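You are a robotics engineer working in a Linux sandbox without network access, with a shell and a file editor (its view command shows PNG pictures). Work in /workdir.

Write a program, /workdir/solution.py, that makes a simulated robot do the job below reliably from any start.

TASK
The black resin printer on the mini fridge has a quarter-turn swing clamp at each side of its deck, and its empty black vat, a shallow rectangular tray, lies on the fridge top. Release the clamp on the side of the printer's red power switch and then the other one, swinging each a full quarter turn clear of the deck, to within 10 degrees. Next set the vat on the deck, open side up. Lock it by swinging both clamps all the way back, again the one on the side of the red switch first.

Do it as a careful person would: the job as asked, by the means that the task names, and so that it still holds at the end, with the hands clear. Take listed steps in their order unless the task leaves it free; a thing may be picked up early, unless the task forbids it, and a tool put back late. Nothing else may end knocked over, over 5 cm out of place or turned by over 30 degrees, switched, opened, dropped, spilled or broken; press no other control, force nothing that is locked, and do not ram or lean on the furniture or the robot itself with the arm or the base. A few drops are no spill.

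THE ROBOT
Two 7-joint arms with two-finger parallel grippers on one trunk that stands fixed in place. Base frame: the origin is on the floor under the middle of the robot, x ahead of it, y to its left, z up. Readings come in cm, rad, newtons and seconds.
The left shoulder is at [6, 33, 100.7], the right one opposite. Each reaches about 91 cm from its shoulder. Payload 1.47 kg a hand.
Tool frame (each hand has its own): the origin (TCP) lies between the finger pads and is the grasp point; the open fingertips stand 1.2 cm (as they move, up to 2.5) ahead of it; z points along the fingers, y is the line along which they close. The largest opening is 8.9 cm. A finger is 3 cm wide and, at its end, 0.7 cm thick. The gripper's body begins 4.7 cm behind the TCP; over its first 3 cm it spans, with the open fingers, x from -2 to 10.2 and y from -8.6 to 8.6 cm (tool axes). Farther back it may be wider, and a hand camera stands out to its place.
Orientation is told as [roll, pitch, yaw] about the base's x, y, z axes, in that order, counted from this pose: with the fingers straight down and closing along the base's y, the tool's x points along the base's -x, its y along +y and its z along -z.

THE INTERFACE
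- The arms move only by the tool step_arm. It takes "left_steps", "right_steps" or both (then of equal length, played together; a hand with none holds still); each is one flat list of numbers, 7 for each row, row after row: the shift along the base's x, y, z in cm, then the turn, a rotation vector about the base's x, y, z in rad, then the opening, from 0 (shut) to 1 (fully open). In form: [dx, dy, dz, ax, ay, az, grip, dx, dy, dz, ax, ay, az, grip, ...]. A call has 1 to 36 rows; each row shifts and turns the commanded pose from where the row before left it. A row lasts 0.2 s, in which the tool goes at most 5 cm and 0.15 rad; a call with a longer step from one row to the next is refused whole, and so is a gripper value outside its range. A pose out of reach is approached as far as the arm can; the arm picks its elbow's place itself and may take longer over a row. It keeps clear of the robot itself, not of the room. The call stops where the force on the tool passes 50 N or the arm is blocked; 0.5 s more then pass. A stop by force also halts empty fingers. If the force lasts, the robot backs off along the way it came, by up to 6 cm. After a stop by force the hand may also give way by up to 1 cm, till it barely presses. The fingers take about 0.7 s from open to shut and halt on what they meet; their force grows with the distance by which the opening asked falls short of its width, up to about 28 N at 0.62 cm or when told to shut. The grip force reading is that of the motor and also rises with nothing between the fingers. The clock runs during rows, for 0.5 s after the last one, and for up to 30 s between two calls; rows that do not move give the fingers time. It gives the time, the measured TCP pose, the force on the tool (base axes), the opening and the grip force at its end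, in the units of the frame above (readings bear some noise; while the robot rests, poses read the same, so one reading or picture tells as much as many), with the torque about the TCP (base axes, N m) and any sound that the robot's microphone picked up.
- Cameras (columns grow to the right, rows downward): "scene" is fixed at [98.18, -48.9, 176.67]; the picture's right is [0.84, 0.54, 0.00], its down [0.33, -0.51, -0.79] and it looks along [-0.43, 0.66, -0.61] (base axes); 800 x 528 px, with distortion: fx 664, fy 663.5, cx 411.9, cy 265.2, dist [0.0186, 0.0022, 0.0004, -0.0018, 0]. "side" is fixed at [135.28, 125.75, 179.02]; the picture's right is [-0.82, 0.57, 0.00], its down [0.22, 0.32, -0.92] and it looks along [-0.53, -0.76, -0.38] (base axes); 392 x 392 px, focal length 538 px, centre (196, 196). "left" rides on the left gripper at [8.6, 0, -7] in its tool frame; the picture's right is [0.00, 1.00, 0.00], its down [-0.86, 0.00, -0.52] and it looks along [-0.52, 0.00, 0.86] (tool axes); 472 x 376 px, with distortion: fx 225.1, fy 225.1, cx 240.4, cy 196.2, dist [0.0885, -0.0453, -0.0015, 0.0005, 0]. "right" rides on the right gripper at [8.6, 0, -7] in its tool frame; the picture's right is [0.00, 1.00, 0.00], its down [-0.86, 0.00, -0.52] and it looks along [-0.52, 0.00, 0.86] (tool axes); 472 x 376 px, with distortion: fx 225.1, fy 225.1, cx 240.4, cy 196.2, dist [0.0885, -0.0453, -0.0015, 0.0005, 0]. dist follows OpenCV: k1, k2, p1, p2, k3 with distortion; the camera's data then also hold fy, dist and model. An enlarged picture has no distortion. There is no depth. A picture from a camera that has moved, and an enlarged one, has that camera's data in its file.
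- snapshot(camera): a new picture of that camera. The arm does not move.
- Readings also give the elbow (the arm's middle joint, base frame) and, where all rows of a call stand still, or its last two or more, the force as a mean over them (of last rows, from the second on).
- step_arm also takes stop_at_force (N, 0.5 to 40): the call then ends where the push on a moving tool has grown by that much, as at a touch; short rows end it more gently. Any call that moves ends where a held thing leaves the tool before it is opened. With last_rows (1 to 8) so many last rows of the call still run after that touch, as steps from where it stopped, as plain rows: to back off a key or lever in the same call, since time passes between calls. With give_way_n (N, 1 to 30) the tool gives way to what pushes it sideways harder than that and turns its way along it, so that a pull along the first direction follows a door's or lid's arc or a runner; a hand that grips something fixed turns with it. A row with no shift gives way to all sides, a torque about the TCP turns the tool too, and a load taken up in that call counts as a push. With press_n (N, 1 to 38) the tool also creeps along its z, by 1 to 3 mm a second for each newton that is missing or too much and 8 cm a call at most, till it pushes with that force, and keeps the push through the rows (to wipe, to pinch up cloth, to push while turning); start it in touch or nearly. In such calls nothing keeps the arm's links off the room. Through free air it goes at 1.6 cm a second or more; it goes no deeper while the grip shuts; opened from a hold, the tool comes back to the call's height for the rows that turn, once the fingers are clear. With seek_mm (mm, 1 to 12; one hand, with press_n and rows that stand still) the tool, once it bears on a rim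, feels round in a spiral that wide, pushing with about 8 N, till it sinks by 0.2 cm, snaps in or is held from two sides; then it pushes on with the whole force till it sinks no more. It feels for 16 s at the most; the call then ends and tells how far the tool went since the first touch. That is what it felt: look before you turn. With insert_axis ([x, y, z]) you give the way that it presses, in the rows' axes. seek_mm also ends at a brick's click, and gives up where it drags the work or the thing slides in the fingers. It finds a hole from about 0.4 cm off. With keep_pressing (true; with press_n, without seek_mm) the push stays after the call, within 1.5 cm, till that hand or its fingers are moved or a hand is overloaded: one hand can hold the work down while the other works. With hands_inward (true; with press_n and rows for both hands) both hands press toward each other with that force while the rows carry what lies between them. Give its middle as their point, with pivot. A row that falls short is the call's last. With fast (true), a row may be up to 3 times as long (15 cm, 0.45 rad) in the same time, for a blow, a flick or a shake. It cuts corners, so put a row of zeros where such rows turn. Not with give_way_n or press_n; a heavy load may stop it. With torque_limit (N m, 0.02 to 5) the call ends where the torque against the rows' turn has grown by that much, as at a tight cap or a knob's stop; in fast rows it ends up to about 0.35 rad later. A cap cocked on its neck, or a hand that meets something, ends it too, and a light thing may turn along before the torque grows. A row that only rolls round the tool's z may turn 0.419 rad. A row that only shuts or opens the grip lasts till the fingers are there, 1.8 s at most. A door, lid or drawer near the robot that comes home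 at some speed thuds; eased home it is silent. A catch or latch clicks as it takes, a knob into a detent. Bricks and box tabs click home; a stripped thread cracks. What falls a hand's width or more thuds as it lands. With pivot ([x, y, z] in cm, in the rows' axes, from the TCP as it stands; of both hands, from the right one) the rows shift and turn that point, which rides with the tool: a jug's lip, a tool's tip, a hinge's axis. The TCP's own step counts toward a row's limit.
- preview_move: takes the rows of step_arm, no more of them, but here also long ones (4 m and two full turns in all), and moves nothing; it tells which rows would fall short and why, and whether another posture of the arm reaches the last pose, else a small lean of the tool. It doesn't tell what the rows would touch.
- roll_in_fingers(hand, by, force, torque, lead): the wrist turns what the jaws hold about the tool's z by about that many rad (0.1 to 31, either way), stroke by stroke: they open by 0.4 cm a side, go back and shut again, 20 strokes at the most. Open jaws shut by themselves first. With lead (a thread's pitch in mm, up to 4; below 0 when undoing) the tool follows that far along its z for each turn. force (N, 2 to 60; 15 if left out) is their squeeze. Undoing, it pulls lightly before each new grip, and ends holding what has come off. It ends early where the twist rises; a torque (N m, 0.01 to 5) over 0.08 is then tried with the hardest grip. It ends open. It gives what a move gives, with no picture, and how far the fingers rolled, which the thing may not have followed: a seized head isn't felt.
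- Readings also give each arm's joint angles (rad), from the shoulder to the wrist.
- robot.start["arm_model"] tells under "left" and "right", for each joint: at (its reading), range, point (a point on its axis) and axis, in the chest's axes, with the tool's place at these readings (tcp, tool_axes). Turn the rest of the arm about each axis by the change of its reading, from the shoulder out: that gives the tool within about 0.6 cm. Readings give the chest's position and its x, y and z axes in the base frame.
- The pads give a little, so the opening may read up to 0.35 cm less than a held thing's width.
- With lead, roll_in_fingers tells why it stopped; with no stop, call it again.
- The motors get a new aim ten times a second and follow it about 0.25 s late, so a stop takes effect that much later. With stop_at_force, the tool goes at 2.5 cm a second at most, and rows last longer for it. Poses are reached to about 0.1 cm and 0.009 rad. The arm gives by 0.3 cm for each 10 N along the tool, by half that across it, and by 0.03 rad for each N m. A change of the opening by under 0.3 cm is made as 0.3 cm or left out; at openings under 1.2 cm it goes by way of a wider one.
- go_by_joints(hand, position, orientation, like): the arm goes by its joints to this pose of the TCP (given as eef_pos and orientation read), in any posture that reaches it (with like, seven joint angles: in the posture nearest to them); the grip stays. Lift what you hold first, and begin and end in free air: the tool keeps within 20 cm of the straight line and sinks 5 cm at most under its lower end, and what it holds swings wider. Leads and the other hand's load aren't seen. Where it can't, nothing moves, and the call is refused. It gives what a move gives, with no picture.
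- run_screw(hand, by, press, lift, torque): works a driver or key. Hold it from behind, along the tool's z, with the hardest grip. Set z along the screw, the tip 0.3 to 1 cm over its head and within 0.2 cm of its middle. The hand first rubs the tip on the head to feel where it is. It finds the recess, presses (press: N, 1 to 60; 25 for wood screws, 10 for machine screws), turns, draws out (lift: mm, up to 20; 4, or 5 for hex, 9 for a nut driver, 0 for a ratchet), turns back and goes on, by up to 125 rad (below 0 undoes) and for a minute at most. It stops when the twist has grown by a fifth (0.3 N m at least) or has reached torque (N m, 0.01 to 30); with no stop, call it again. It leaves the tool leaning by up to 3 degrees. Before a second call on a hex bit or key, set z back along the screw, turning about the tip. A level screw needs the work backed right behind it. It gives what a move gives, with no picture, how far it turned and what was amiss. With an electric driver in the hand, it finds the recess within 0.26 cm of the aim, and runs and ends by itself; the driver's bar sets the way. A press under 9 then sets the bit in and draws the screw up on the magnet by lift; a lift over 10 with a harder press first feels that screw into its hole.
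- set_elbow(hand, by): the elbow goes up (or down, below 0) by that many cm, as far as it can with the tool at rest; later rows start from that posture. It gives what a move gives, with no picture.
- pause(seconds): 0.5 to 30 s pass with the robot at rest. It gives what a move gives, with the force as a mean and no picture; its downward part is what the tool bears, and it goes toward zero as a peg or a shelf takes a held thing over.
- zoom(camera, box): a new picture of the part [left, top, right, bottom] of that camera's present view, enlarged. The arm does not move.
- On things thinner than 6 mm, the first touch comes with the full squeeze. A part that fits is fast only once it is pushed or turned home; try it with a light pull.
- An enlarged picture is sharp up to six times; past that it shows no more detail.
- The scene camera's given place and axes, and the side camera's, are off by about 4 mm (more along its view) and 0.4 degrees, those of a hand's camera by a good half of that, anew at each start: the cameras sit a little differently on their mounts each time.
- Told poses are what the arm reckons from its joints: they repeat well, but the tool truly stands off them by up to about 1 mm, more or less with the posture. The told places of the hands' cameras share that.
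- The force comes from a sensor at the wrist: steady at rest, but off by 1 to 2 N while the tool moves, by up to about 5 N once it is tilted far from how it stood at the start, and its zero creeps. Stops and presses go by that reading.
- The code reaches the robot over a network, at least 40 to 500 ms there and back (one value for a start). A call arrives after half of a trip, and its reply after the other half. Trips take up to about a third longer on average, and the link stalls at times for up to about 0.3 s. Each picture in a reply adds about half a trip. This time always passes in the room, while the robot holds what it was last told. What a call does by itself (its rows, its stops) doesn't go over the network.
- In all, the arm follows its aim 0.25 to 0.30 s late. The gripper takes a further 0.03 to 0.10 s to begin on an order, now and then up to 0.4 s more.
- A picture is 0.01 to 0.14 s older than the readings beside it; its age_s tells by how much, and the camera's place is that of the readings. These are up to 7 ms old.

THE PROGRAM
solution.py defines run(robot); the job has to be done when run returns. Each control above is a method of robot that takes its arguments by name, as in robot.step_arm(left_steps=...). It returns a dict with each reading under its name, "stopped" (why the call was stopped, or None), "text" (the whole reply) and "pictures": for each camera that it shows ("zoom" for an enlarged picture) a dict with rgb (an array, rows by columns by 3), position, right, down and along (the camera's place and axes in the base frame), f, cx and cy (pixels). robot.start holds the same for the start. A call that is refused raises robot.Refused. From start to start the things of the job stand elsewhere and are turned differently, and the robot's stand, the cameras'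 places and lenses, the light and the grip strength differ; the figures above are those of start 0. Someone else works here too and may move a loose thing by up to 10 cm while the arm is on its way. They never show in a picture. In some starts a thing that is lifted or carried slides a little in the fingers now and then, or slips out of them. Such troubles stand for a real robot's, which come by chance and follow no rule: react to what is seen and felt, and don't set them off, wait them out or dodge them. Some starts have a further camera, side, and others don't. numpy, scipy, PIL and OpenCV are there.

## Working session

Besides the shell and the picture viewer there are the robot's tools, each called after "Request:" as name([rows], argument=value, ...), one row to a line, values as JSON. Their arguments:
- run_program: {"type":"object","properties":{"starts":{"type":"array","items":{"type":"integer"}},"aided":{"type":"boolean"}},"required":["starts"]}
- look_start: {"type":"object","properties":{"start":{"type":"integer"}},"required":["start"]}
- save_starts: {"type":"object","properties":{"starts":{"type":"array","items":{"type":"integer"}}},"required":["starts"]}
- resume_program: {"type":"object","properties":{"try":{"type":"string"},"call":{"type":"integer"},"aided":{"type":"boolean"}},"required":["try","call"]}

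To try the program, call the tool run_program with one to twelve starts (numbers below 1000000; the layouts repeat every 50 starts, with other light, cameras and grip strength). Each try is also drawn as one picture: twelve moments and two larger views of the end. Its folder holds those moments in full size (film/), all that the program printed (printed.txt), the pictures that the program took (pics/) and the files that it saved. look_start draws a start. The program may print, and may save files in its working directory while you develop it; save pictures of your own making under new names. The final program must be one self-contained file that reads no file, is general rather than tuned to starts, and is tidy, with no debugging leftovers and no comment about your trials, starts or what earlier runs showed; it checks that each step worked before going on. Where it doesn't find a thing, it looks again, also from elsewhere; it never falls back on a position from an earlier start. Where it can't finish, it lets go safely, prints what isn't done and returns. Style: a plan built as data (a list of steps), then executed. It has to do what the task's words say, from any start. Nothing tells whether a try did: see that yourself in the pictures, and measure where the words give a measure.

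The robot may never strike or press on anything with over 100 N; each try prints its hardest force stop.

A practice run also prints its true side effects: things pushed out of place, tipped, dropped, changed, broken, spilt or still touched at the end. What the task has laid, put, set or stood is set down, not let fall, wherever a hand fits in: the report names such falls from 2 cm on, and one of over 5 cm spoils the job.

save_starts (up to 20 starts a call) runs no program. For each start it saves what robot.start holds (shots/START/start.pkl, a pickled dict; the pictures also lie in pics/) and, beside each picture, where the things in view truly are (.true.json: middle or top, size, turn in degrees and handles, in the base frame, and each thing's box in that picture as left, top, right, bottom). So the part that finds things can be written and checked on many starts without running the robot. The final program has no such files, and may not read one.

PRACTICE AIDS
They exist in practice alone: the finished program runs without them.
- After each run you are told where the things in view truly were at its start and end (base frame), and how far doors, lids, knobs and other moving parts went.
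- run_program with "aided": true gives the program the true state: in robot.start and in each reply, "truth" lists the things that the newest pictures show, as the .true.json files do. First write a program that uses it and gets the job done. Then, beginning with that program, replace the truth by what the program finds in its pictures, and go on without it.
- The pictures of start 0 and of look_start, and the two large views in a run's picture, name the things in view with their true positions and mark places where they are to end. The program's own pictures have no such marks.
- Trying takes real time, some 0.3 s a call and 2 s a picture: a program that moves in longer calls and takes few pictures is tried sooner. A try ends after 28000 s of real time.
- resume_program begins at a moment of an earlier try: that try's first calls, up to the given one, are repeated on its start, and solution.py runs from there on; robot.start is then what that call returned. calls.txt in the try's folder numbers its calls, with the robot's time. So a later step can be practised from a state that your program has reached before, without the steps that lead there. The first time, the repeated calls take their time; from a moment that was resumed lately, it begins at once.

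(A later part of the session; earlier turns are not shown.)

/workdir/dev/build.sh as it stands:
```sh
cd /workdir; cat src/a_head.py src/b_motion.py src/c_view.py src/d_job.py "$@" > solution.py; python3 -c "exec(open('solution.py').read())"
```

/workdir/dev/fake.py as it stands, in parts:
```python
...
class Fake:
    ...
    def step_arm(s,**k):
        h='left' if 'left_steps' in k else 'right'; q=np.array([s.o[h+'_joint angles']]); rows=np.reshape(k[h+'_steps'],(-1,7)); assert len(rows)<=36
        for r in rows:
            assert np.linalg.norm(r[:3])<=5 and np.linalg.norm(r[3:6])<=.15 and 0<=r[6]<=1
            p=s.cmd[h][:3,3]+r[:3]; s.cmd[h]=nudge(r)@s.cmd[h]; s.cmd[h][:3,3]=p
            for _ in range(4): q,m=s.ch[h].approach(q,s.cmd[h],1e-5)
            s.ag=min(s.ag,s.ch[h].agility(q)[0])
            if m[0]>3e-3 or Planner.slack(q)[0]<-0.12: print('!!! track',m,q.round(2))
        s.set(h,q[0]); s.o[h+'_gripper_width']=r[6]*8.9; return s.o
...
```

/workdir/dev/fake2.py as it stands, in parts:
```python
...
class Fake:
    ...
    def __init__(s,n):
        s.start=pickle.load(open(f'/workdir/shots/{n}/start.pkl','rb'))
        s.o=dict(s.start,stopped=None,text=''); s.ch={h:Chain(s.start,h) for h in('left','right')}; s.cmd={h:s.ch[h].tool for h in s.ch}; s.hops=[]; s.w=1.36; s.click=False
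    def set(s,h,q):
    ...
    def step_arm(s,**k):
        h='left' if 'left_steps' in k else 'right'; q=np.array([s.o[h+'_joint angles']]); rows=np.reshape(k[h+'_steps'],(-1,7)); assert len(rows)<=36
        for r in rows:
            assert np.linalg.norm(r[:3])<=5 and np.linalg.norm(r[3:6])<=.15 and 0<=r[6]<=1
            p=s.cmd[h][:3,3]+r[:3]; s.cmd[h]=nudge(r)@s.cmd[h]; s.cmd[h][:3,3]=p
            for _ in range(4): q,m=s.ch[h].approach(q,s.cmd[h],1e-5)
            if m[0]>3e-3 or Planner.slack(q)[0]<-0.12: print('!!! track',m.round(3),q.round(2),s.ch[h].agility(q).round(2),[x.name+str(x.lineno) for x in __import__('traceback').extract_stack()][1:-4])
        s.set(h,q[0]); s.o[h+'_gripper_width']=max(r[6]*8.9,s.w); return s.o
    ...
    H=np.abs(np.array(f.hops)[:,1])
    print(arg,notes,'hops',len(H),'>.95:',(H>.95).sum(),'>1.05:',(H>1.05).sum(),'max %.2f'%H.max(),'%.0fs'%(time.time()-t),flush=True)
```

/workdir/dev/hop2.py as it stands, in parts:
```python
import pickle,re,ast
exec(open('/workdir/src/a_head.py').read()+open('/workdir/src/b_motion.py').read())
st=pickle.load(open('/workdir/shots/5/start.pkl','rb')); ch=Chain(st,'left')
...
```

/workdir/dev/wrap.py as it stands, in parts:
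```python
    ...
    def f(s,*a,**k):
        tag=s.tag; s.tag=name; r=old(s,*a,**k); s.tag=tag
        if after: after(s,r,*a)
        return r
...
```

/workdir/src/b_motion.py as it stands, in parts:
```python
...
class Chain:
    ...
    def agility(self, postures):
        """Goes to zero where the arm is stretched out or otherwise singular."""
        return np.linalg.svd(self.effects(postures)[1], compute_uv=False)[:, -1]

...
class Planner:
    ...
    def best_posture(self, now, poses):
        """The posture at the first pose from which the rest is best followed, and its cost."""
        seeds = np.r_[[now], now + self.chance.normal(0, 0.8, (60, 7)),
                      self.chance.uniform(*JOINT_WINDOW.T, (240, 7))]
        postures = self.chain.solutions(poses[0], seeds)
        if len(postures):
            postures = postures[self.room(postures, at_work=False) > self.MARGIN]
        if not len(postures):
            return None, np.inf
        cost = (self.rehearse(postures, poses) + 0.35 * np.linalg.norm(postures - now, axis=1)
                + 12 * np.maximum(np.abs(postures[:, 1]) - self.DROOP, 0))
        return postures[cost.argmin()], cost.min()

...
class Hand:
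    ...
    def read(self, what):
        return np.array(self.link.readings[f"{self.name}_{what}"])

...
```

```bash
cd /workdir && python3 - <<'EOF'
p='/workdir/src/b_motion.py'; s=open(p).read()
s=s.replace('''+ 12 * np.maximum(np.abs(postures[:, 1]) - self.DROOP, 0))''','''+ 16 * np.maximum(np.abs(postures[:, 1]) - self.DROOP, 0) ** 2)''')
open(p,'w').write(s)
p='/workdir/dev/fake2.py'; s=open(p).read()
s=s.replace("            if m[0]>3e-3","            s.ag=min(s.ag,s.ch[h].agility(q)[0])\n            if m[0]>3e-3").replace("s.w=1.36; s.click","s.w=1.36; s.ag=9; s.click").replace("'max %.2f'%H.max()","'max %.2f ag %.2f'%(H.max(),f.ag)")
open(p,'w').write(s)
EOF
export OMP_NUM_THREADS=1 OPENBLAS_NUM_THREADS=1
(SRC=/tmp/src_old python3 dev/fake2.py $(seq 0 29) > /tmp/old.txt 2>&1 &  python3 dev/fake2.py $(seq 0 29) > /tmp/new.txt 2>&1; wait); paste <(grep -v '!!!' /tmp/old.txt) <(grep -v '!!!' /tmp/new.txt); grep '!!!' /tmp/new.txt | head -8
```

```text
0 [0, 0, 0, 0, 0] hops 59 >.95: 13 >1.05: 7 max 1.37 ag 0.04 4s	0 [0, 0, 0, 0, 0] hops 59 >.95: 3 >1.05: 0 max 1.03 ag 0.06 4s
1 [0, 0, 0, 0, 0] hops 65 >.95: 17 >1.05: 14 max 1.66 ag 0.18 6s	1 [0, 0, 0, 0, 0] hops 70 >.95: 0 >1.05: 0 max 0.92 ag 0.19 6s
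2 [0, 0, 2, 0, 0] hops 53 >.95: 15 >1.05: 10 max 1.55 ag 0.16 4s	2 [0, 0, 1, 0, 0] hops 58 >.95: 2 >1.05: 0 max 1.04 ag 0.12 4s
3 [0, 0, 0, 0, 0] hops 64 >.95: 14 >1.05: 11 max 1.48 ag 0.21 6s	3 [0, 0, 0, 0, 0] hops 67 >.95: 1 >1.05: 0 max 0.97 ag 0.21 5s
4 [0, 0, 0, 0, 0] hops 57 >.95: 14 >1.05: 12 max 1.38 ag 0.09 4s	4 [0, 0, 0, 0, 0] hops 66 >.95: 2 >1.05: 0 max 1.03 ag 0.09 4s
5 [0, 0, 0, 0, 0] hops 71 >.95: 26 >1.05: 22 max 1.90 ag 0.15 7s	5 [0, 0, 0, 0, 0] hops 67 >.95: 2 >1.05: 1 max 1.09 ag 0.10 6s
6 [0, 0, 0, 0, 0] hops 65 >.95: 16 >1.05: 13 max 1.49 ag 0.21 6s	6 [0, 0, 0, 0, 0] hops 69 >.95: 1 >1.05: 0 max 0.96 ag 0.21 5s
7 [0, 1, 0, 0, 1] hops 85 >.95: 19 >1.05: 9 max 1.52 ag 0.15 6s	7 [0, 1, 0, 0, 1] hops 93 >.95: 1 >1.05: 0 max 0.97 ag 0.15 6s
8 [0, 0, 0, 0, 0] hops 67 >.95: 15 >1.05: 10 max 1.49 ag 0.21 5s	8 [0, 0, 0, 0, 0] hops 65 >.95: 1 >1.05: 0 max 1.00 ag 0.21 5s
9 [0, 2, 1, 0, 2] hops 55 >.95: 15 >1.05: 13 max 1.54 ag 0.09 5s	9 [0, 2, 1, 0, 2] hops 55 >.95: 2 >1.05: 1 max 1.05 ag 0.09 4s
10 [0, 0, 0, 0, 0] hops 48 >.95: 15 >1.05: 13 max 1.55 ag 0.09 3s	10 [0, 0, 0, 0, 0] hops 53 >.95: 3 >1.05: 1 max 1.17 ag 0.09 3s
11 [0, 1, 1, 0, 1] hops 97 >.95: 11 >1.05: 7 max 1.10 ag 0.17 7s	11 [0, 1, 0, 0, 1] hops 80 >.95: 0 >1.05: 0 max 0.91 ag 0.12 6s
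12 [0, 0, 0, 0, 0] hops 60 >.95: 22 >1.05: 14 max 1.54 ag 0.20 4s	12 [0, 0, 0, 0, 0] hops 57 >.95: 1 >1.05: 0 max 0.98 ag 0.20 5s
13 [0, 0, 0, 0, 0] hops 63 >.95: 12 >1.05: 10 max 1.48 ag 0.11 6s	13 [0, 0, 0, 0, 0] hops 69 >.95: 0 >1.05: 0 max 0.92 ag 0.18 6s
14 [0, 0, 0, 0, 0] hops 73 >.95: 17 >1.05: 14 max 1.48 ag 0.03 9s	14 [0, 0, 0, 0, 0] hops 60 >.95: 3 >1.05: 1 max 1.07 ag 0.22 4s
15 [0, 0, 0, 0, 0] hops 64 >.95: 18 >1.05: 9 max 1.32 ag 0.25 4s	15 [0, 0, 0, 0, 0] hops 64 >.95: 2 >1.05: 0 max 0.97 ag 0.22 5s
16 [0, 0, 0, 0, 0] hops 66 >.95: 15 >1.05: 14 max 1.60 ag 0.15 6s	16 [0, 0, 0, 0, 0] hops 70 >.95: 0 >1.05: 0 max 0.88 ag 0.07 5s
17 [0, 0, 0, 0, 0] hops 72 >.95: 29 >1.05: 25 max 1.68 ag 0.13 5s	17 [0, 0, 0, 0, 0] hops 72 >.95: 1 >1.05: 1 max 1.05 ag 0.08 5s
18 [0, 0, 0, 0, 0] hops 59 >.95: 10 >1.05: 10 max 1.51 ag 0.12 4s	18 [0, 0, 0, 0, 0] hops 60 >.95: 2 >1.05: 1 max 1.05 ag 0.12 4s
19 [0, 0, 0, 0, 0] hops 69 >.95: 16 >1.05: 10 max 1.31 ag 0.09 6s	19 [0, 0, 0, 0, 0] hops 78 >.95: 3 >1.05: 1 max 1.07 ag 0.18 6s
20 [0, 0, 0, 0, 0] hops 68 >.95: 15 >1.05: 9 max 1.27 ag 0.17 5s	20 [0, 0, 0, 0, 0] hops 71 >.95: 2 >1.05: 0 max 1.03 ag 0.17 5s
21 [0, 0, 0, 0, 0] hops 53 >.95: 11 >1.05: 11 max 1.52 ag 0.14 3s	21 [0, 0, 0, 0, 0] hops 65 >.95: 1 >1.05: 0 max 1.05 ag 0.13 3s
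22 [0, 1, 0, 0, 1] hops 98 >.95: 6 >1.05: 2 max 1.12 ag 0.17 5s	22 [0, 1, 0, 0, 1] hops 93 >.95: 2 >1.05: 1 max 1.10 ag 0.16 6s
23 [0, 0, 0, 0, 0] hops 71 >.95: 21 >1.05: 18 max 1.45 ag 0.10 6s	23 [0, 0, 0, 0, 0] hops 69 >.95: 3 >1.05: 1 max 1.09 ag 0.09 6s
24 [0, 1, 0, 0, 1] hops 91 >.95: 13 >1.05: 3 max 1.74 ag 0.17 5s	24 [0, 1, 0, 0, 1] hops 89 >.95: 2 >1.05: 0 max 0.96 ag 0.17 5s
25 [0, 0, 0, 0, 0] hops 63 >.95: 13 >1.05: 10 max 1.54 ag 0.11 5s	25 [0, 0, 0, 0, 0] hops 56 >.95: 0 >1.05: 0 max 0.91 ag 0.11 3s
26 [0, 0, 0, 0, 0] hops 55 >.95: 19 >1.05: 15 max 1.55 ag 0.12 4s	26 [0, 0, 0, 0, 0] hops 65 >.95: 1 >1.05: 0 max 0.99 ag 0.12 4s
27 [0, 0, 0, 0, 0] hops 61 >.95: 12 >1.05: 9 max 1.54 ag 0.22 5s	27 [0, 0, 0, 0, 0] hops 72 >.95: 0 >1.05: 0 max 0.93 ag 0.22 6s
28 [0, 0, 1, 0, 0] hops 53 >.95: 15 >1.05: 11 max 1.55 ag 0.13 3s	28 [0, 0, 2, 0, 0] hops 56 >.95: 1 >1.05: 0 max 1.00 ag 0.13 4s
29 [0, 0, 0, 0, 0] hops 59 >.95: 15 >1.05: 10 max 1.51 ag 0.17 4s	29 [0, 0, 0, 0, 0] hops 71 >.95: 0 >1.05: 0 max 0.94 ag 0.20 6s
!!! track [0.006] [[-0.84 -0.23  1.36  2.38  0.73 -0.58 -0.31]] [0.12] ['lock_clamp293', 'leave_clamp313']
!!! track [0.008] [[-0.88  1.21  1.57  1.74 -1.98  0.18  0.78]] [0.16] ['release_clamp267', 'turn_open233']
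!!! track [0.06] [[-0.86  0.39  0.98  1.87 -1.3  -0.58  0.73]] [0.13] ['lock_clamp286', 'turn_knob237']
```

```bash
cd /workdir && sh dev/build.sh dev/wrap.py
```

```text
(no output)
```

Request:
run_program(starts=[3,28,66,73,60,55,67,72], aided=true)

```text
start 3: the program ran to its end; ended at 335 s after 183 calls; force stops 0; side effects: none; picture: runs/035_start3/film.png
truly, at the start (base frame, cm): left vat clamp middle [63.1, 11.9, 110.8], turned to 0.0 degrees (shut 0.0, open 90.0); right vat clamp middle [63.9, -6.9, 110.8], turned to 0.0 degrees (shut 0.0, open 90.0); resin vat middle [46.7, 4.5, 91.5], turned 93.0 degrees; resin printer deck top [63.5, 2.5, 106.6], turned -87.0 degrees; spider figure middle [45.5, -38.4, 116.2], turned -88.0 degrees; tree figure middle [56.4, -35.9, 118.6], turned -71.0 degrees; wolf figure middle [46.2, -55.4, 116.7], turned -101.0 degrees; tower figure middle [56.7, -44.4, 118.4], turned -76.0 degrees; wolf figure middle [57.1, -29.9, 140.7], turned -117.0 degrees; spider figure middle [56.6, -41.9, 140.2], turned -77.0 degrees; golem figure middle [45.5, -38.4, 94.0], turned -87.0 degrees; dragon figure middle [45.8, -46.9, 94.5], turned -88.0 degrees; spider figure middle [56.4, -35.9, 93.8], turned -79.0 degrees; mushroom figure middle [57.5, -61.4, 117.5], turned -89.0 degrees; dragon figure middle [46.2, -55.4, 94.5], turned -88.0 degrees; wolf figure middle [56.8, -44.4, 94.6], turned -86.0 degrees
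truly, at the end (base frame, cm): left vat clamp middle [63.1, 11.9, 110.8], turned to 0.0 degrees (shut 0.0, open 90.0); right vat clamp middle [63.9, -6.9, 110.8], turned to 0.0 degrees (shut 0.0, open 90.0); resin vat middle [63.6, 2.4, 108.1], turned 93.0 degrees; resin printer deck top [63.5, 2.5, 106.6], turned -87.0 degrees; spider figure middle [45.5, -38.4, 116.2], turned -88.0 degrees; resin printer print key middle [54.4, -2.9, 101.0], slid to -0.0 (shut 0.0, open 0.3); resin printer home key middle [54.4, -2.9, 97.5], slid to -0.0 (shut 0.0, open 0.3); resin printer tank clean key middle [54.4, -2.9, 94.0], slid to -0.0 (shut 0.0, open 0.3); tree figure middle [56.4, -35.9, 118.6], turned -71.0 degrees; resin printer build plate middle [65.2, 2.5, 126.9], slid to 0.23 (shut 0.0, open 17.6); resin printer plate knob middle [63.7, 2.5, 131.4], turned to 0.0 degrees (shut 0.0, open 120.0); resin printer middle [65.7, 2.6, 111.2], turned -87.0 degrees; wolf figure middle [46.2, -55.4, 116.7], turned -101.0 degrees; tower figure middle [56.7, -44.4, 118.4], turned -76.0 degrees; resin printer power switch middle [53.9, 8.0, 94.1], turned to -12.0 degrees (shut -12.0, open 12.0); wolf figure middle [57.1, -29.9, 140.7], turned -117.0 degrees
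truly, parts that move: left vat clamp turns from 0 (shut) to 90 (open) degrees: 0 at the start, 0 to 90 on the way, 0 at the end; right vat clamp turns from 0 (shut) to 90 (open) degrees: 0 at the start, 0 to 90 on the way, 0 at the end; resin printer plate knob turns from 0 (shut) to 120 (open) degrees: 0 at the start, 0 to 0 on the way, 0 at the end; resin printer build plate slides from 0 (shut) to 176 (open) mm: 0.9 at the start, 0.9 to 2.3 on the way, 2.3 at the end; resin printer power switch turns from -12 (shut) to 12 (open) degrees: -12 at the start, -12 to -12 on the way, -12 at the end; resin printer print key slides from 0 (shut) to 3 (open) mm: -0 at the start, -0 to -0 on the way, -0 at the end; resin printer home key slides from 0 (shut) to 3 (open) mm: -0 at the start, -0 to -0 on the way, -0 at the end; resin printer tank clean key slides from 0 (shut) to 3 (open) mm: -0 at the start, -0 to -0 on the way, -0 at the end
P -0.04,0.05 cam -0.2,0.2,0.2 
S1 ('l', 5, 62) w2.41 90 w1.36 feel True 90 
S-1 ('l', -32, 7) w2.37 76 90 w1.36 feel True 89 
fridge -16.8,2.9 0 c0.46 e 0.1,-0.1,0 take True tip4 c0.51 <0,0,0 c0.38 h1.4> <0,0,0 c0.43 h1.4> <0,0,0 c0.46 h1.4> bring True [changed] <0,0,0 c0.44 h0.1> 
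deck -0.06,-0.12,-0.1 y0.0 t0.7 c0.49 e -0.1,0,0.1 
S1 ('l', 62, 5) 36 6 w2.41 C home 0 
S-1 ('l', 7, -32) 58 24 C 0 w2.41 home 0

start 28: the program ran to its end; ended at 308 s after 167 calls; force stops 0; side effects: none; picture: runs/035_start28/film.png
truly, at the start (base frame, cm): left vat clamp middle [78.3, 8.6, 110.8], turned to 0.0 degrees (shut 0.0, open 90.0); right vat clamp middle [78.9, -10.2, 110.8], turned to 0.0 degrees (shut 0.0, open 90.0); resin vat middle [59.1, -7.2, 91.5], turned 108.0 degrees; resin printer deck top [78.6, -0.8, 106.6], turned -88.0 degrees
truly, at the end (base frame, cm): left vat clamp middle [78.3, 8.6, 110.8], turned to 0.0 degrees (shut 0.0, open 90.0); right vat clamp middle [78.9, -10.2, 110.8], turned to 0.0 degrees (shut 0.0, open 90.0); resin vat middle [78.7, -0.9, 108.1], turned 92.0 degrees; resin printer deck top [78.6, -0.8, 106.6], turned -88.0 degrees; resin printer print key middle [69.5, -6.1, 101.0], slid to -0.0 (shut 0.0, open 0.3); resin printer build plate middle [80.4, -0.7, 126.9], slid to 0.23 (shut 0.0, open 17.6); resin printer plate knob middle [78.8, -0.8, 131.4], turned to 0.0 degrees (shut 0.0, open 120.0); resin printer middle [80.8, -0.7, 111.2], turned -88.0 degrees; tree figure middle [71.1, -39.0, 118.6], turned -72.0 degrees; spider figure middle [60.1, -41.4, 116.2], turned -89.0 degrees; wolf figure middle [71.9, -33.0, 140.7], turned -118.0 degrees; spider figure middle [71.1, -39.0, 93.8], turned -80.0 degrees; golem figure middle [60.1, -41.4, 94.0], turned -88.0 degrees; tower figure middle [71.3, -47.5, 118.4], turned -77.0 degrees; wolf figure middle [60.4, -49.9, 116.7], turned -62.0 degrees; spider figure middle [71.2, -45.0, 140.2], turned -78.0 degrees
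truly, parts that move: left vat clamp turns from 0 (shut) to 90 (open) degrees: 0 at the start, 0 to 90 on the way, 0 at the end; right vat clamp turns from 0 (shut) to 90 (open) degrees: 0 at the start, 0 to 90 on the way, 0 at the end; resin printer plate knob turns from 0 (shut) to 120 (open) degrees: 0 at the start, 0 to 0 on the way, 0 at the end; resin printer power switch turns from -12 (shut) to 12 (open) degrees: -12 at the start, -12 to -12 on the way, -12 at the end; resin printer build plate slides from 0 (shut) to 176 (open) mm: 0.9 at the start, 0.9 to 2.3 on the way, 2.3 at the end; resin printer print key slides from 0 (shut) to 3 (open) mm: -0 at the start, -0 to -0 on the way, -0 at the end; resin printer home key slides from 0 (shut) to 3 (open) mm: -0 at the start, -0 to -0 on the way, -0 at the end; resin printer tank clean key slides from 0 (shut) to 3 (open) mm: -0 at the start, -0 to -0 on the way, -0 at the end
P -0.01,0.04 cam 0,0.1,-0.1 
S1 ('l', 5, 62) w2.39 90 w1.37 feel True 90 
S-1 ('l', -32, 7) w2.36 78 90 w1.37 feel True 90 
fridge -19.8,-5.8 16 c0.48 e 0.1,0,0 take True tip12 c0.40 <0,0,0 c0.32 h1.4> <0,0,0 c0.39 h1.4> <0,0,0 c0.39 h1.4> bring True [changed] <0,0,0 c0.42 h0.0> 
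deck -0.11,0.13,-0.06 y0.1 t0.8 c0.48 e 0,0,0.1 
S1 ('l', 62, 5) 36 4 w2.39 C home 0 
S-1 ('l', 7, -32) 58 24 C 0 w2.39 home 0

start 66: the program ran to its end; ended at 313 s after 174 calls; force stops 0; side effects: none; picture: runs/035_start66/film.png
truly, at the start (base frame, cm): left vat clamp middle [69.6, 11.6, 110.8], turned to 0.0 degrees (shut 0.0, open 90.0); right vat clamp middle [69.2, -7.2, 110.8], turned to 0.0 degrees (shut 0.0, open 90.0); resin vat middle [51.8, 1.4, 91.5], turned 87.0 degrees; resin printer deck top [69.4, 2.2, 106.6], turned -91.0 degrees; spider figure middle [48.8, -37.4, 116.2], turned -92.0 degrees; wolf figure middle [48.4, -54.4, 116.7], turned -105.0 degrees; tree figure middle [59.8, -35.6, 118.6], turned -75.0 degrees; tower figure middle [59.6, -44.1, 118.4], turned -80.0 degrees; spider figure middle [59.7, -41.6, 140.2], turned -81.0 degrees; wolf figure middle [60.9, -29.6, 140.7], turned -121.0 degrees; tower figure middle [59.5, -52.6, 118.4], turned -108.0 degrees; golem figure middle [48.8, -37.4, 94.0], turned -91.0 degrees; dragon figure middle [48.6, -45.9, 94.5], turned -92.0 degrees; dragon figure middle [48.4, -54.4, 94.5], turned -91.0 degrees; spider figure middle [59.8, -35.6, 93.8], turned -83.0 degrees; wolf figure middle [59.7, -44.1, 94.6], turned -90.0 degrees
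truly, at the end (base frame, cm): left vat clamp middle [69.6, 11.6, 110.8], turned to 0.0 degrees (shut 0.0, open 90.0); right vat clamp middle [69.2, -7.2, 110.8], turned to 0.0 degrees (shut 0.0, open 90.0); resin vat middle [69.5, 2.1, 108.1], turned 89.0 degrees; resin printer deck top [69.4, 2.2, 106.6], turned -91.0 degrees; resin printer print key middle [60.0, -2.6, 101.0], slid to -0.0 (shut 0.0, open 0.3); spider figure middle [48.8, -37.4, 116.2], turned -92.0 degrees; resin printer home key middle [60.0, -2.6, 97.5], slid to -0.0 (shut 0.0, open 0.3); resin printer tank clean key middle [60.0, -2.6, 94.0], slid to -0.0 (shut 0.0, open 0.3); resin printer build plate middle [71.1, 2.2, 127.0], slid to 0.22 (shut 0.0, open 17.6); resin printer plate knob middle [69.6, 2.2, 131.4], turned to 0.0 degrees (shut 0.0, open 120.0); resin printer middle [71.6, 2.2, 111.2], turned -91.0 degrees; wolf figure middle [48.4, -54.4, 116.7], turned -105.0 degrees; tree figure middle [59.8, -35.6, 118.6], turned -75.0 degrees; resin printer power switch middle [60.1, 8.4, 94.1], turned to -12.0 degrees (shut -12.0, open 12.0); tower figure middle [59.6, -44.1, 118.4], turned -80.0 degrees; spider figure middle [59.7, -41.6, 140.2], turned -81.0 degrees
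truly, parts that move: left vat clamp turns from 0 (shut) to 90 (open) degrees: 0 at the start, 0 to 90 on the way, 0 at the end; right vat clamp turns from 0 (shut) to 90 (open) degrees: 0 at the start, 0 to 90 on the way, 0 at the end; resin printer plate knob turns from 0 (shut) to 120 (open) degrees: 0 at the start, 0 to 0 on the way, 0 at the end; resin printer build plate slides from 0 (shut) to 176 (open) mm: 0.9 at the start, 0.9 to 2.2 on the way, 2.2 at the end; resin printer power switch turns from -12 (shut) to 12 (open) degrees: -12 at the start, -12 to -12 on the way, -12 at the end; resin printer print key slides from 0 (shut) to 3 (open) mm: -0 at the start, -0 to -0 on the way, -0 at the end; resin printer home key slides from 0 (shut) to 3 (open) mm: -0 at the start, -0 to -0 on the way, -0 at the end; resin printer tank clean key slides from 0 (shut) to 3 (open) mm: -0 at the start, -0 to -0 on the way, -0 at the end
P 0.05,0.06 cam 0.1,0.1,-0.3 
S1 ('l', 5, 62) w2.41 90 w1.37 feel True 90 
S-1 ('l', -32, 7) w2.37 78 90 w1.37 feel True 90 
fridge -17.5,-1.1 -2 c0.47 e 0,0,0 take True tip4 c0.41 <0,0,0 c0.37 h1.4> <0,0,0 c0.42 h1.4> <0,0,0 c0.44 h1.4> bring True [changed] <0,0,0 c0.46 h0.0> 
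deck -0.19,-0.03,0.02 y-0.1 t0.5 c0.41 e 0,0,0 
S1 ('l', 62, 5) 33 10 w2.41 C home 0 
S-1 ('l', 7, -32) 58 23 C 0 w2.41 home 0

start 73: the program ran to its end; ended at 368 s after 173 calls; force stops 0; side effects: none; picture: runs/035_start73/film.png
truly, at the start (base frame, cm): left vat clamp middle [70.8, 14.7, 110.8], turned to 0.0 degrees (shut 0.0, open 90.0); right vat clamp middle [71.0, -4.1, 110.8], turned to 0.0 degrees (shut 0.0, open 90.0); resin vat middle [53.0, 12.4, 91.5], turned -94.0 degrees; resin printer deck top [70.9, 5.3, 106.6], turned -89.0 degrees; spider figure middle [51.5, -34.9, 116.2], turned -90.0 degrees; wolf figure middle [51.6, -43.4, 116.7], turned -64.0 degrees; wolf figure middle [51.7, -51.9, 116.7], turned -103.0 degrees; tree figure middle [62.5, -32.8, 118.6], turned -73.0 degrees; tower figure middle [62.6, -41.3, 118.4], turned -78.0 degrees; robot figure middle [51.8, -60.4, 117.0], turned -84.0 degrees; tower figure middle [62.7, -49.8, 118.4], turned -106.0 degrees; golem figure middle [51.5, -34.9, 94.0], turned -89.0 degrees; spider figure middle [62.6, -38.8, 140.2], turned -79.0 degrees; wolf figure middle [63.4, -26.8, 140.7], turned -119.0 degrees; dragon figure middle [51.6, -43.4, 94.5], turned -90.0 degrees; dragon figure middle [51.7, -51.9, 94.5], turned -89.0 degrees
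truly, at the end (base frame, cm): left vat clamp middle [70.8, 14.7, 110.8], turned to 0.0 degrees (shut 0.0, open 90.0); right vat clamp middle [71.0, -4.1, 110.8], turned to 0.0 degrees (shut 0.0, open 90.0); resin vat middle [71.0, 5.2, 108.1], turned -89.0 degrees; resin printer deck top [70.9, 5.3, 106.6], turned -89.0 degrees; resin printer print key middle [61.6, 0.2, 101.0], slid to -0.0 (shut 0.0, open 0.3); resin printer home key middle [61.6, 0.2, 97.5], slid to -0.0 (shut 0.0, open 0.3); spider figure middle [51.5, -34.9, 116.2], turned -90.0 degrees; wolf figure middle [51.6, -43.4, 116.7], turned -64.0 degrees; resin printer tank clean key middle [61.6, 0.2, 94.0], slid to -0.0 (shut 0.0, open 0.3); resin printer build plate middle [72.6, 5.3, 126.9], slid to 0.24 (shut 0.0, open 17.6); resin printer plate knob middle [71.1, 5.3, 131.4], turned to 0.0 degrees (shut 0.0, open 120.0); resin printer middle [73.1, 5.3, 111.2], turned -89.0 degrees; wolf figure middle [51.7, -51.9, 116.7], turned -103.0 degrees; tree figure middle [62.5, -32.8, 118.6], turned -73.0 degrees; resin printer power switch middle [61.5, 11.2, 94.1], turned to -12.0 degrees (shut -12.0, open 12.0); tower figure middle [62.6, -41.3, 118.4], turned -78.0 degrees
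truly, parts that move: left vat clamp turns from 0 (shut) to 90 (open) degrees: 0 at the start, 0 to 90 on the way, 0 at the end; right vat clamp turns from 0 (shut) to 90 (open) degrees: 0 at the start, 0 to 90 on the way, 0 at the end; resin printer plate knob turns from 0 (shut) to 120 (open) degrees: 0 at the start, 0 to 0 on the way, 0 at the end; resin printer build plate slides from 0 (shut) to 176 (open) mm: 0.9 at the start, 0.9 to 2.4 on the way, 2.4 at the end; resin printer print key slides from 0 (shut) to 3 (open) mm: -0 at the start, -0 to -0 on the way, -0 at the end; resin printer power switch turns from -12 (shut) to 12 (open) degrees: -12 at the start, -12 to -12 on the way, -12 at the end; resin printer home key slides from 0 (shut) to 3 (open) mm: -0 at the start, -0 to -0 on the way, -0 at the end; resin printer tank clean key slides from 0 (shut) to 3 (open) mm: -0 at the start, -0 to -0 on the way, -0 at the end
P 0.07,-0.17 cam 0.2,0,-0.2 
S1 ('l', 5, 62) w2.40 90 w1.36 feel True 90 
S-1 ('l', -32, 7) w2.35 76 90 w1.36 feel True 89 
fridge -17.8,7.3 -4 c0.44 e 0.1,-0.1,0 take True tip4 c0.55 <0,0,0 c0.34 h1.4> <0,0,0 c0.40 h1.4> <0,0,0 c0.43 h1.4> bring True [changed] <0,0,0 c0.42 h0.1> 
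deck -0.16,0.13,0.03 y0.0 t0.1 c0.44 e 0,-0.2,0 
S1 ('l', 62, 5) 34 C 0 w2.40 home 0 
S-1 ('l', 7, -32) 58 23 C 0 w2.40 home 0

start 60: the program ran to its end; ended at 324 s after 179 calls; force stops 0; side effects: none; picture: runs/035_start60/film.png
truly, at the start (base frame, cm): left vat clamp middle [71.6, 8.0, 110.8], turned to 0.0 degrees (shut 0.0, open 90.0); right vat clamp middle [72.8, -10.8, 110.8], turned to 0.0 degrees (shut 0.0, open 90.0); resin vat middle [53.6, 0.9, 91.5], turned -74.0 degrees; resin printer deck top [72.2, -1.4, 106.6], turned -87.0 degrees; wolf figure middle [66.3, -33.8, 140.7], turned -117.0 degrees; spider figure middle [54.8, -42.5, 116.2], turned -87.0 degrees
truly, at the end (base frame, cm): left vat clamp middle [71.6, 8.0, 110.8], turned to 0.0 degrees (shut 0.0, open 90.0); right vat clamp middle [72.8, -10.8, 110.8], turned to 0.0 degrees (shut 0.0, open 90.0); resin vat middle [72.3, -1.4, 108.1], turned -87.0 degrees; resin printer deck top [72.2, -1.4, 106.6], turned -87.0 degrees; resin printer print key middle [63.2, -6.9, 101.0], slid to -0.0 (shut 0.0, open 0.3); resin printer home key middle [63.2, -6.9, 97.5], slid to -0.0 (shut 0.0, open 0.3); resin printer tank clean key middle [63.2, -6.9, 94.0], slid to -0.0 (shut 0.0, open 0.3); resin printer build plate middle [74.0, -1.3, 127.0], slid to 0.22 (shut 0.0, open 17.6); resin printer plate knob middle [72.4, -1.4, 131.4], turned to 0.0 degrees (shut 0.0, open 120.0); resin printer middle [74.4, -1.2, 111.2], turned -87.0 degrees; resin printer power switch middle [62.5, 4.1, 94.1], turned to -12.0 degrees (shut -12.0, open 12.0); spider figure middle [54.8, -42.5, 116.2], turned -87.0 degrees; wolf figure middle [66.3, -33.8, 140.7], turned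 -117.0 degrees; spider figure middle [65.7, -39.8, 93.8], turned -78.0 degrees; golem figure middle [54.8, -42.5, 94.0], turned -87.0 degrees; tower figure middle [66.2, -48.3, 118.4], turned -75.0 degrees
truly, parts that move: left vat clamp turns from 0 (shut) to 90 (open) degrees: 0 at the start, 0 to 90 on the way, 0 at the end; right vat clamp turns from 0 (shut) to 90 (open) degrees: 0 at the start, 0 to 90 on the way, 0 at the end; resin printer power switch turns from -12 (shut) to 12 (open) degrees: -12 at the start, -12 to -12 on the way, -12 at the end; resin printer plate knob turns from 0 (shut) to 120 (open) degrees: 0 at the start, 0 to 0 on the way, 0 at the end; resin printer build plate slides from 0 (shut) to 176 (open) mm: 0.9 at the start, 0.9 to 2.2 on the way, 2.2 at the end; resin printer print key slides from 0 (shut) to 3 (open) mm: -0 at the start, -0 to -0 on the way, -0 at the end; resin printer home key slides from 0 (shut) to 3 (open) mm: -0 at the start, -0 to -0 on the way, -0 at the end; resin printer tank clean key slides from 0 (shut) to 3 (open) mm: -0 at the start, -0 to -0 on the way, -0 at the end
P 0.03,0.25 cam -0.3,0,-0.1 
S1 ('l', 5, 62) w2.39 90 w1.37 feel True 90 
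S-1 ('l', -32, 7) w2.36 78 90 w1.37 feel True 90 
fridge -18.6,3.3 13 c0.45 e 0.2,0.2,0 take True tip4 c0.41 <0,0,0 c0.51 h1.4> <0,0,0 c0.46 h1.4> <0,0,0 c0.45 h1.4> bring True [changed] <0,0,0 c0.46 h-0.0> 
deck -0.11,0.14,-0.04 y0.3 t0.7 c0.48 e 0.1,0.2,0 
S1 ('l', 62, 5) 32 C 0 w2.39 home 0 
S-1 ('l', 7, -32) 58 23 5 w2.39 C home 0

start 55: the program ran to its end; ended at 322 s after 187 calls; force stops 0; side effects: none; picture: runs/035_start55/film.png
truly, at the start (base frame, cm): left vat clamp middle [69.8, 10.5, 110.8], turned to 0.0 degrees (shut 0.0, open 90.0); right vat clamp middle [69.0, -8.3, 110.8], turned to 0.0 degrees (shut 0.0, open 90.0); resin vat middle [49.3, 0.3, 91.5], turned 82.0 degrees; resin printer deck top [69.4, 1.1, 106.6], turned -92.0 degrees; spider figure middle [47.9, -38.0, 116.2], turned -93.0 degrees; tree figure middle [59.0, -36.5, 118.6], turned -76.0 degrees; wolf figure middle [47.2, -55.0, 116.7], turned -106.0 degrees; tower figure middle [58.6, -45.0, 118.4], turned -81.0 degrees; wolf figure middle [60.3, -30.5, 140.7], turned -122.0 degrees; spider figure middle [58.7, -42.5, 140.2], turned -82.0 degrees; golem figure middle [47.9, -38.0, 94.0], turned -92.0 degrees; dragon figure middle [47.6, -46.5, 94.5], turned -93.0 degrees; mushroom figure middle [57.9, -62.0, 117.5], turned -94.0 degrees; dragon figure middle [47.2, -55.0, 94.5], turned -93.0 degrees; spider figure middle [59.0, -36.5, 93.8], turned -84.0 degrees; wolf figure middle [58.6, -45.0, 94.6], turned -91.0 degrees
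truly, at the end (base frame, cm): left vat clamp middle [69.8, 10.5, 110.8], turned to 0.0 degrees (shut 0.0, open 90.0); right vat clamp middle [69.0, -8.3, 110.8], turned to 0.0 degrees (shut 0.0, open 90.0); resin vat middle [69.5, 1.0, 108.1], turned 88.0 degrees; resin printer deck top [69.4, 1.1, 106.6], turned -92.0 degrees; resin printer print key middle [59.9, -3.5, 101.0], slid to -0.0 (shut 0.0, open 0.3); spider figure middle [47.9, -38.0, 116.2], turned -93.0 degrees; resin printer home key middle [59.9, -3.5, 97.5], slid to -0.0 (shut 0.0, open 0.3); resin printer tank clean key middle [59.9, -3.5, 94.0], slid to -0.0 (shut 0.0, open 0.3); resin printer build plate middle [71.1, 1.0, 126.9], slid to 0.23 (shut 0.0, open 17.6); resin printer plate knob middle [69.6, 1.1, 131.4], turned to 0.0 degrees (shut 0.0, open 120.0); resin printer middle [71.6, 1.0, 111.2], turned -92.0 degrees; tree figure middle [59.0, -36.5, 118.6], turned -76.0 degrees; wolf figure middle [47.2, -55.0, 116.7], turned -106.0 degrees; tower figure middle [58.6, -45.0, 118.4], turned -81.0 degrees; wolf figure middle [60.3, -30.5, 140.7], turned -122.0 degrees; spider figure middle [58.7, -42.5, 140.2], turned -82.0 degrees
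truly, parts that move: left vat clamp turns from 0 (shut) to 90 (open) degrees: 0 at the start, 0 to 90 on the way, 0 at the end; right vat clamp turns from 0 (shut) to 90 (open) degrees: 0 at the start, 0 to 90 on the way, 0 at the end; resin printer plate knob turns from 0 (shut) to 120 (open) degrees: 0 at the start, 0 to 0 on the way, 0 at the end; resin printer build plate slides from 0 (shut) to 176 (open) mm: 0.9 at the start, 0.9 to 2.3 on the way, 2.3 at the end; resin printer power switch turns from -12 (shut) to 12 (open) degrees: -12 at the start, -12 to -12 on the way, -12 at the end; resin printer print key slides from 0 (shut) to 3 (open) mm: -0 at the start, -0 to -0 on the way, -0 at the end; resin printer home key slides from 0 (shut) to 3 (open) mm: -0 at the start, -0 to -0 on the way, -0 at the end; resin printer tank clean key slides from 0 (shut) to 3 (open) mm: -0 at the start, -0 to -0 on the way, -0 at the end
P -0.03,-0.07 cam 0,0,0.1 
S1 ('l', 5, 62) w2.39 90 w1.37 feel True 90 
S-1 ('l', -32, 7) w2.36 78 90 w1.37 feel True 90 
fridge -20,-1.6 -6 c0.44 e -0.1,-0.1,0 take True tip4 c0.52 <0,0,0 c0.38 h1.4> <0,0,0 c0.39 h1.4> <0,0,0 c0.40 h1.4> bring True [changed] <0,0,0 c0.44 h-0.0> 
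deck -0.08,-0.08,-0.06 y0.0 t0.3 c0.47 e 0,-0.1,0.1 
S1 ('l', 62, 5) 34 11 w2.39 home 5 w2.39 C home 0 
S-1 ('l', 7, -32) 59 24 C 0 w2.39 home 0

start 67: the program ran to its end; ended at 395 s after 219 calls; force stops 0; side effects: none; picture: runs/035_start67/film.png
truly, at the start (base frame, cm): left vat clamp middle [61.1, 19.6, 110.8], turned to 0.0 degrees (shut 0.0, open 90.0); right vat clamp middle [62.8, 0.8, 110.8], turned to 0.0 degrees (shut 0.0, open 90.0); resin vat middle [42.1, 15.8, 91.5], turned 106.0 degrees; resin printer deck top [61.9, 10.2, 106.6], turned -85.0 degrees; spider figure middle [45.7, -31.4, 116.2], turned -85.0 degrees; wolf figure middle [46.5, -39.9, 116.7], turned -59.0 degrees; wolf figure middle [47.2, -48.3, 116.7], turned -99.0 degrees; tree figure middle [56.5, -28.4, 118.6], turned -69.0 degrees; tower figure middle [57.3, -36.9, 118.4], turned -73.0 degrees; tower figure middle [58.0, -45.4, 118.4], turned -102.0 degrees; robot figure middle [48.0, -56.8, 117.0], turned -80.0 degrees; spider figure middle [57.0, -34.4, 140.2], turned -75.0 degrees; wolf figure middle [57.0, -22.4, 140.7], turned -115.0 degrees; golem figure middle [45.7, -31.4, 94.0], turned -85.0 degrees; dragon figure middle [46.5, -39.9, 94.5], turned -85.0 degrees; dragon figure middle [47.2, -48.3, 94.5], turned -85.0 degrees
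truly, at the end (base frame, cm): left vat clamp middle [61.1, 19.6, 110.8], turned to 0.0 degrees (shut 0.0, open 90.0); right vat clamp middle [62.8, 0.8, 110.8], turned to 0.0 degrees (shut 0.0, open 90.0); resin vat middle [62.1, 10.1, 108.1], turned 95.0 degrees; resin printer deck top [61.9, 10.2, 106.6], turned -85.0 degrees; spider figure middle [45.7, -31.4, 116.2], turned -85.0 degrees; wolf figure middle [46.5, -39.9, 116.7], turned -59.0 degrees; resin printer print key middle [53.1, 4.4, 101.0], slid to -0.0 (shut 0.0, open 0.3); resin printer home key middle [53.1, 4.4, 97.5], slid to -0.0 (shut 0.0, open 0.3); wolf figure middle [47.2, -48.3, 116.7], turned -99.0 degrees; resin printer tank clean key middle [53.1, 4.4, 94.0], slid to -0.0 (shut 0.0, open 0.3); tree figure middle [56.5, -28.4, 118.6], turned -69.0 degrees; resin printer build plate middle [63.7, 10.3, 127.0], slid to 0.22 (shut 0.0, open 17.6); tower figure middle [57.3, -36.9, 118.4], turned -73.0 degrees; resin printer plate knob middle [62.1, 10.2, 131.4], turned to 0.0 degrees (shut 0.0, open 120.0); resin printer middle [64.1, 10.4, 111.2], turned -85.0 degrees; resin printer power switch middle [52.1, 15.3, 94.1], turned to -12.0 degrees (shut -12.0, open 12.0)
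truly, parts that move: left vat clamp turns from 0 (shut) to 90 (open) degrees: 0 at the start, 0 to 90 on the way, 0 at the end; right vat clamp turns from 0 (shut) to 90 (open) degrees: 0 at the start, 0 to 90 on the way, 0 at the end; resin printer plate knob turns from 0 (shut) to 120 (open) degrees: 0 at the start, 0 to 0 on the way, 0 at the end; resin printer build plate slides from 0 (shut) to 176 (open) mm: 0.9 at the start, 0.9 to 2.2 on the way, 2.2 at the end; resin printer print key slides from 0 (shut) to 3 (open) mm: -0 at the start, -0 to -0 on the way, -0 at the end; resin printer power switch turns from -12 (shut) to 12 (open) degrees: -12 at the start, -12 to -12 on the way, -12 at the end; resin printer home key slides from 0 (shut) to 3 (open) mm: -0 at the start, -0 to -0 on the way, -0 at the end; resin printer tank clean key slides from 0 (shut) to 3 (open) mm: -0 at the start, -0 to -0 on the way, -0 at the end
P -0.1,-0.03 cam 0.2,0.3,0.1 
S1 ('l', 5, 62) w2.39 90 w1.37 feel True 90 
S-1 ('l', -32, 7) w2.36 77 90 w1.37 feel True 90 
fridge -19.3,7.3 11 c0.39 e 0,0,0 take True tip4 c0.39 [the held thing left the tool;] LOST bring False 
fridge -18.9,5.4 7 c0.43 e -0.1,0,0 take True tip4 c0.48 <0,0.3,0 c0.45 h1.7> <0,0.3,0 c0.43 h1.4> <0,0.3,0 c0.47 h1.4> bring True [changed] <0,0.3,0 c0.49 h0.3> 
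deck -0.06,-0.11,0.1 y0.1 t0.3 c0.49 e 0,0,-0.1 
S1 ('l', 62, 5) 36 C 0 w2.39 home 0 
S-1 ('l', 7, -32) 59 24 C 0 w2.39 home 0

start 72: the program ran to its end; ended at 463 s after 269 calls; force stops 0; side effects: none; picture: runs/035_start72/film.png
truly, at the start (base frame, cm): left vat clamp middle [65.7, 6.9, 110.8], turned to 0.0 degrees (shut 0.0, open 90.0); right vat clamp middle [78.0, -7.3, 110.8], turned to 0.0 degrees (shut 0.0, open 90.0); resin vat middle [58.6, -14.2, 91.5], turned -61.0 degrees; resin printer deck top [71.8, -0.2, 106.6], turned -49.0 degrees
truly, at the end (base frame, cm): left vat clamp middle [65.7, 7.0, 110.8], turned to 0.0 degrees (shut 0.0, open 90.0); right vat clamp middle [77.9, -7.4, 110.8], turned to 0.0 degrees (shut 0.0, open 90.0); resin vat middle [72.0, -0.2, 108.1], turned -50.0 degrees; resin printer deck top [71.8, -0.2, 106.6], turned -50.0 degrees; resin printer print key middle [68.0, -10.0, 101.0], slid to -0.0 (shut 0.0, open 0.3); resin printer home key middle [68.0, -10.0, 97.5], slid to -0.0 (shut 0.0, open 0.3); resin printer tank clean key middle [68.0, -10.0, 94.0], slid to -0.0 (shut 0.0, open 0.3); resin printer build plate middle [73.2, 0.9, 126.9], slid to 0.23 (shut 0.0, open 17.6); resin printer plate knob middle [72.0, -0.1, 131.4], turned to 0.0 degrees (shut 0.0, open 120.0); resin printer middle [73.5, 1.2, 111.2], turned -50.0 degrees; tree figure middle [89.9, -34.8, 118.6], turned -33.0 degrees; resin printer power switch middle [60.8, -1.7, 94.1], turned to -12.0 degrees (shut -12.0, open 12.0); spider figure middle [82.8, -43.5, 116.2], turned -50.0 degrees; wolf figure middle [86.7, -29.6, 140.7], turned -79.0 degrees; spider figure middle [89.9, -34.8, 93.8], turned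 -41.0 degrees; golem figure middle [82.8, -43.5, 94.0], turned -49.0 degrees
truly, parts that move: left vat clamp turns from 0 (shut) to 90 (open) degrees: 0 at the start, 0 to 90 on the way, 0 at the end; right vat clamp turns from 0 (shut) to 90 (open) degrees: 0 at the start, 0 to 90 on the way, 0 at the end; resin printer build plate slides from 0 (shut) to 176 (open) mm: 0.9 at the start, 0.9 to 2.3 on the way, 2.3 at the end; resin printer plate knob turns from 0 (shut) to 120 (open) degrees: 0 at the start, 0 to 0 on the way, 0 at the end; resin printer power switch turns from -12 (shut) to 12 (open) degrees: -12 at the start, -12 to -12 on the way, -12 at the end; resin printer print key slides from 0 (shut) to 3 (open) mm: -0 at the start, -0 to -0 on the way, -0 at the end; resin printer home key slides from 0 (shut) to 3 (open) mm: -0 at the start, -0 to -0 on the way, -0 at the end; resin printer tank clean key slides from 0 (shut) to 3 (open) mm: -0 at the start, -0 to -0 on the way, -0 at the end
P -0.07,0.14 cam 0,0,-0.6 
S1 ('l', 5, 62) w2.40 90 w1.36 feel True 90 
S-1 ('r', -32, 7) w2.36 79 90 w1.36 feel True 90 
fridge -19.2,-1.6 -11 c0.44 e 0.1,-0.3,0 take True tip4 c0.48 <0,0,0 c0.43 h1.4> [changed] <0,0,0 c0.44 h1.4> [changed] <0,0,0 c0.33 h1.8> [changed] bring False [changed] PUTBACK 
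fridge -18,-0.3 0 c0.43 e 0.2,0.1,0 take True tip4 c0.45 <0,0,0 c0.44 h1.4> <0,0,0 c0.42 h1.4> <0,0,0 c0.44 h1.4> bring True [changed] <0,0,0 c0.41 h0.3> 
deck -0.18,0.24,0.19 y0.4 t2.3 c0.42 e 0.1,-0.2,-0.2 take True tip4 c0.46 <0,-0.5,0 c0.43 h1.2> <0,-0.5,0 c0.43 h1.4> bring True [changed] <0,-0.5,0 c0.48 h-0.0> 
deck -0.16,0.04,0.01 y0.4 t1.2 c0.41 e 0,0,0 
S1 ('l', 62, 5) 32 C 0 w2.40 home 0 
S-1 ('r', 7, -32) 58 24 11 w2.40 C home 0
```

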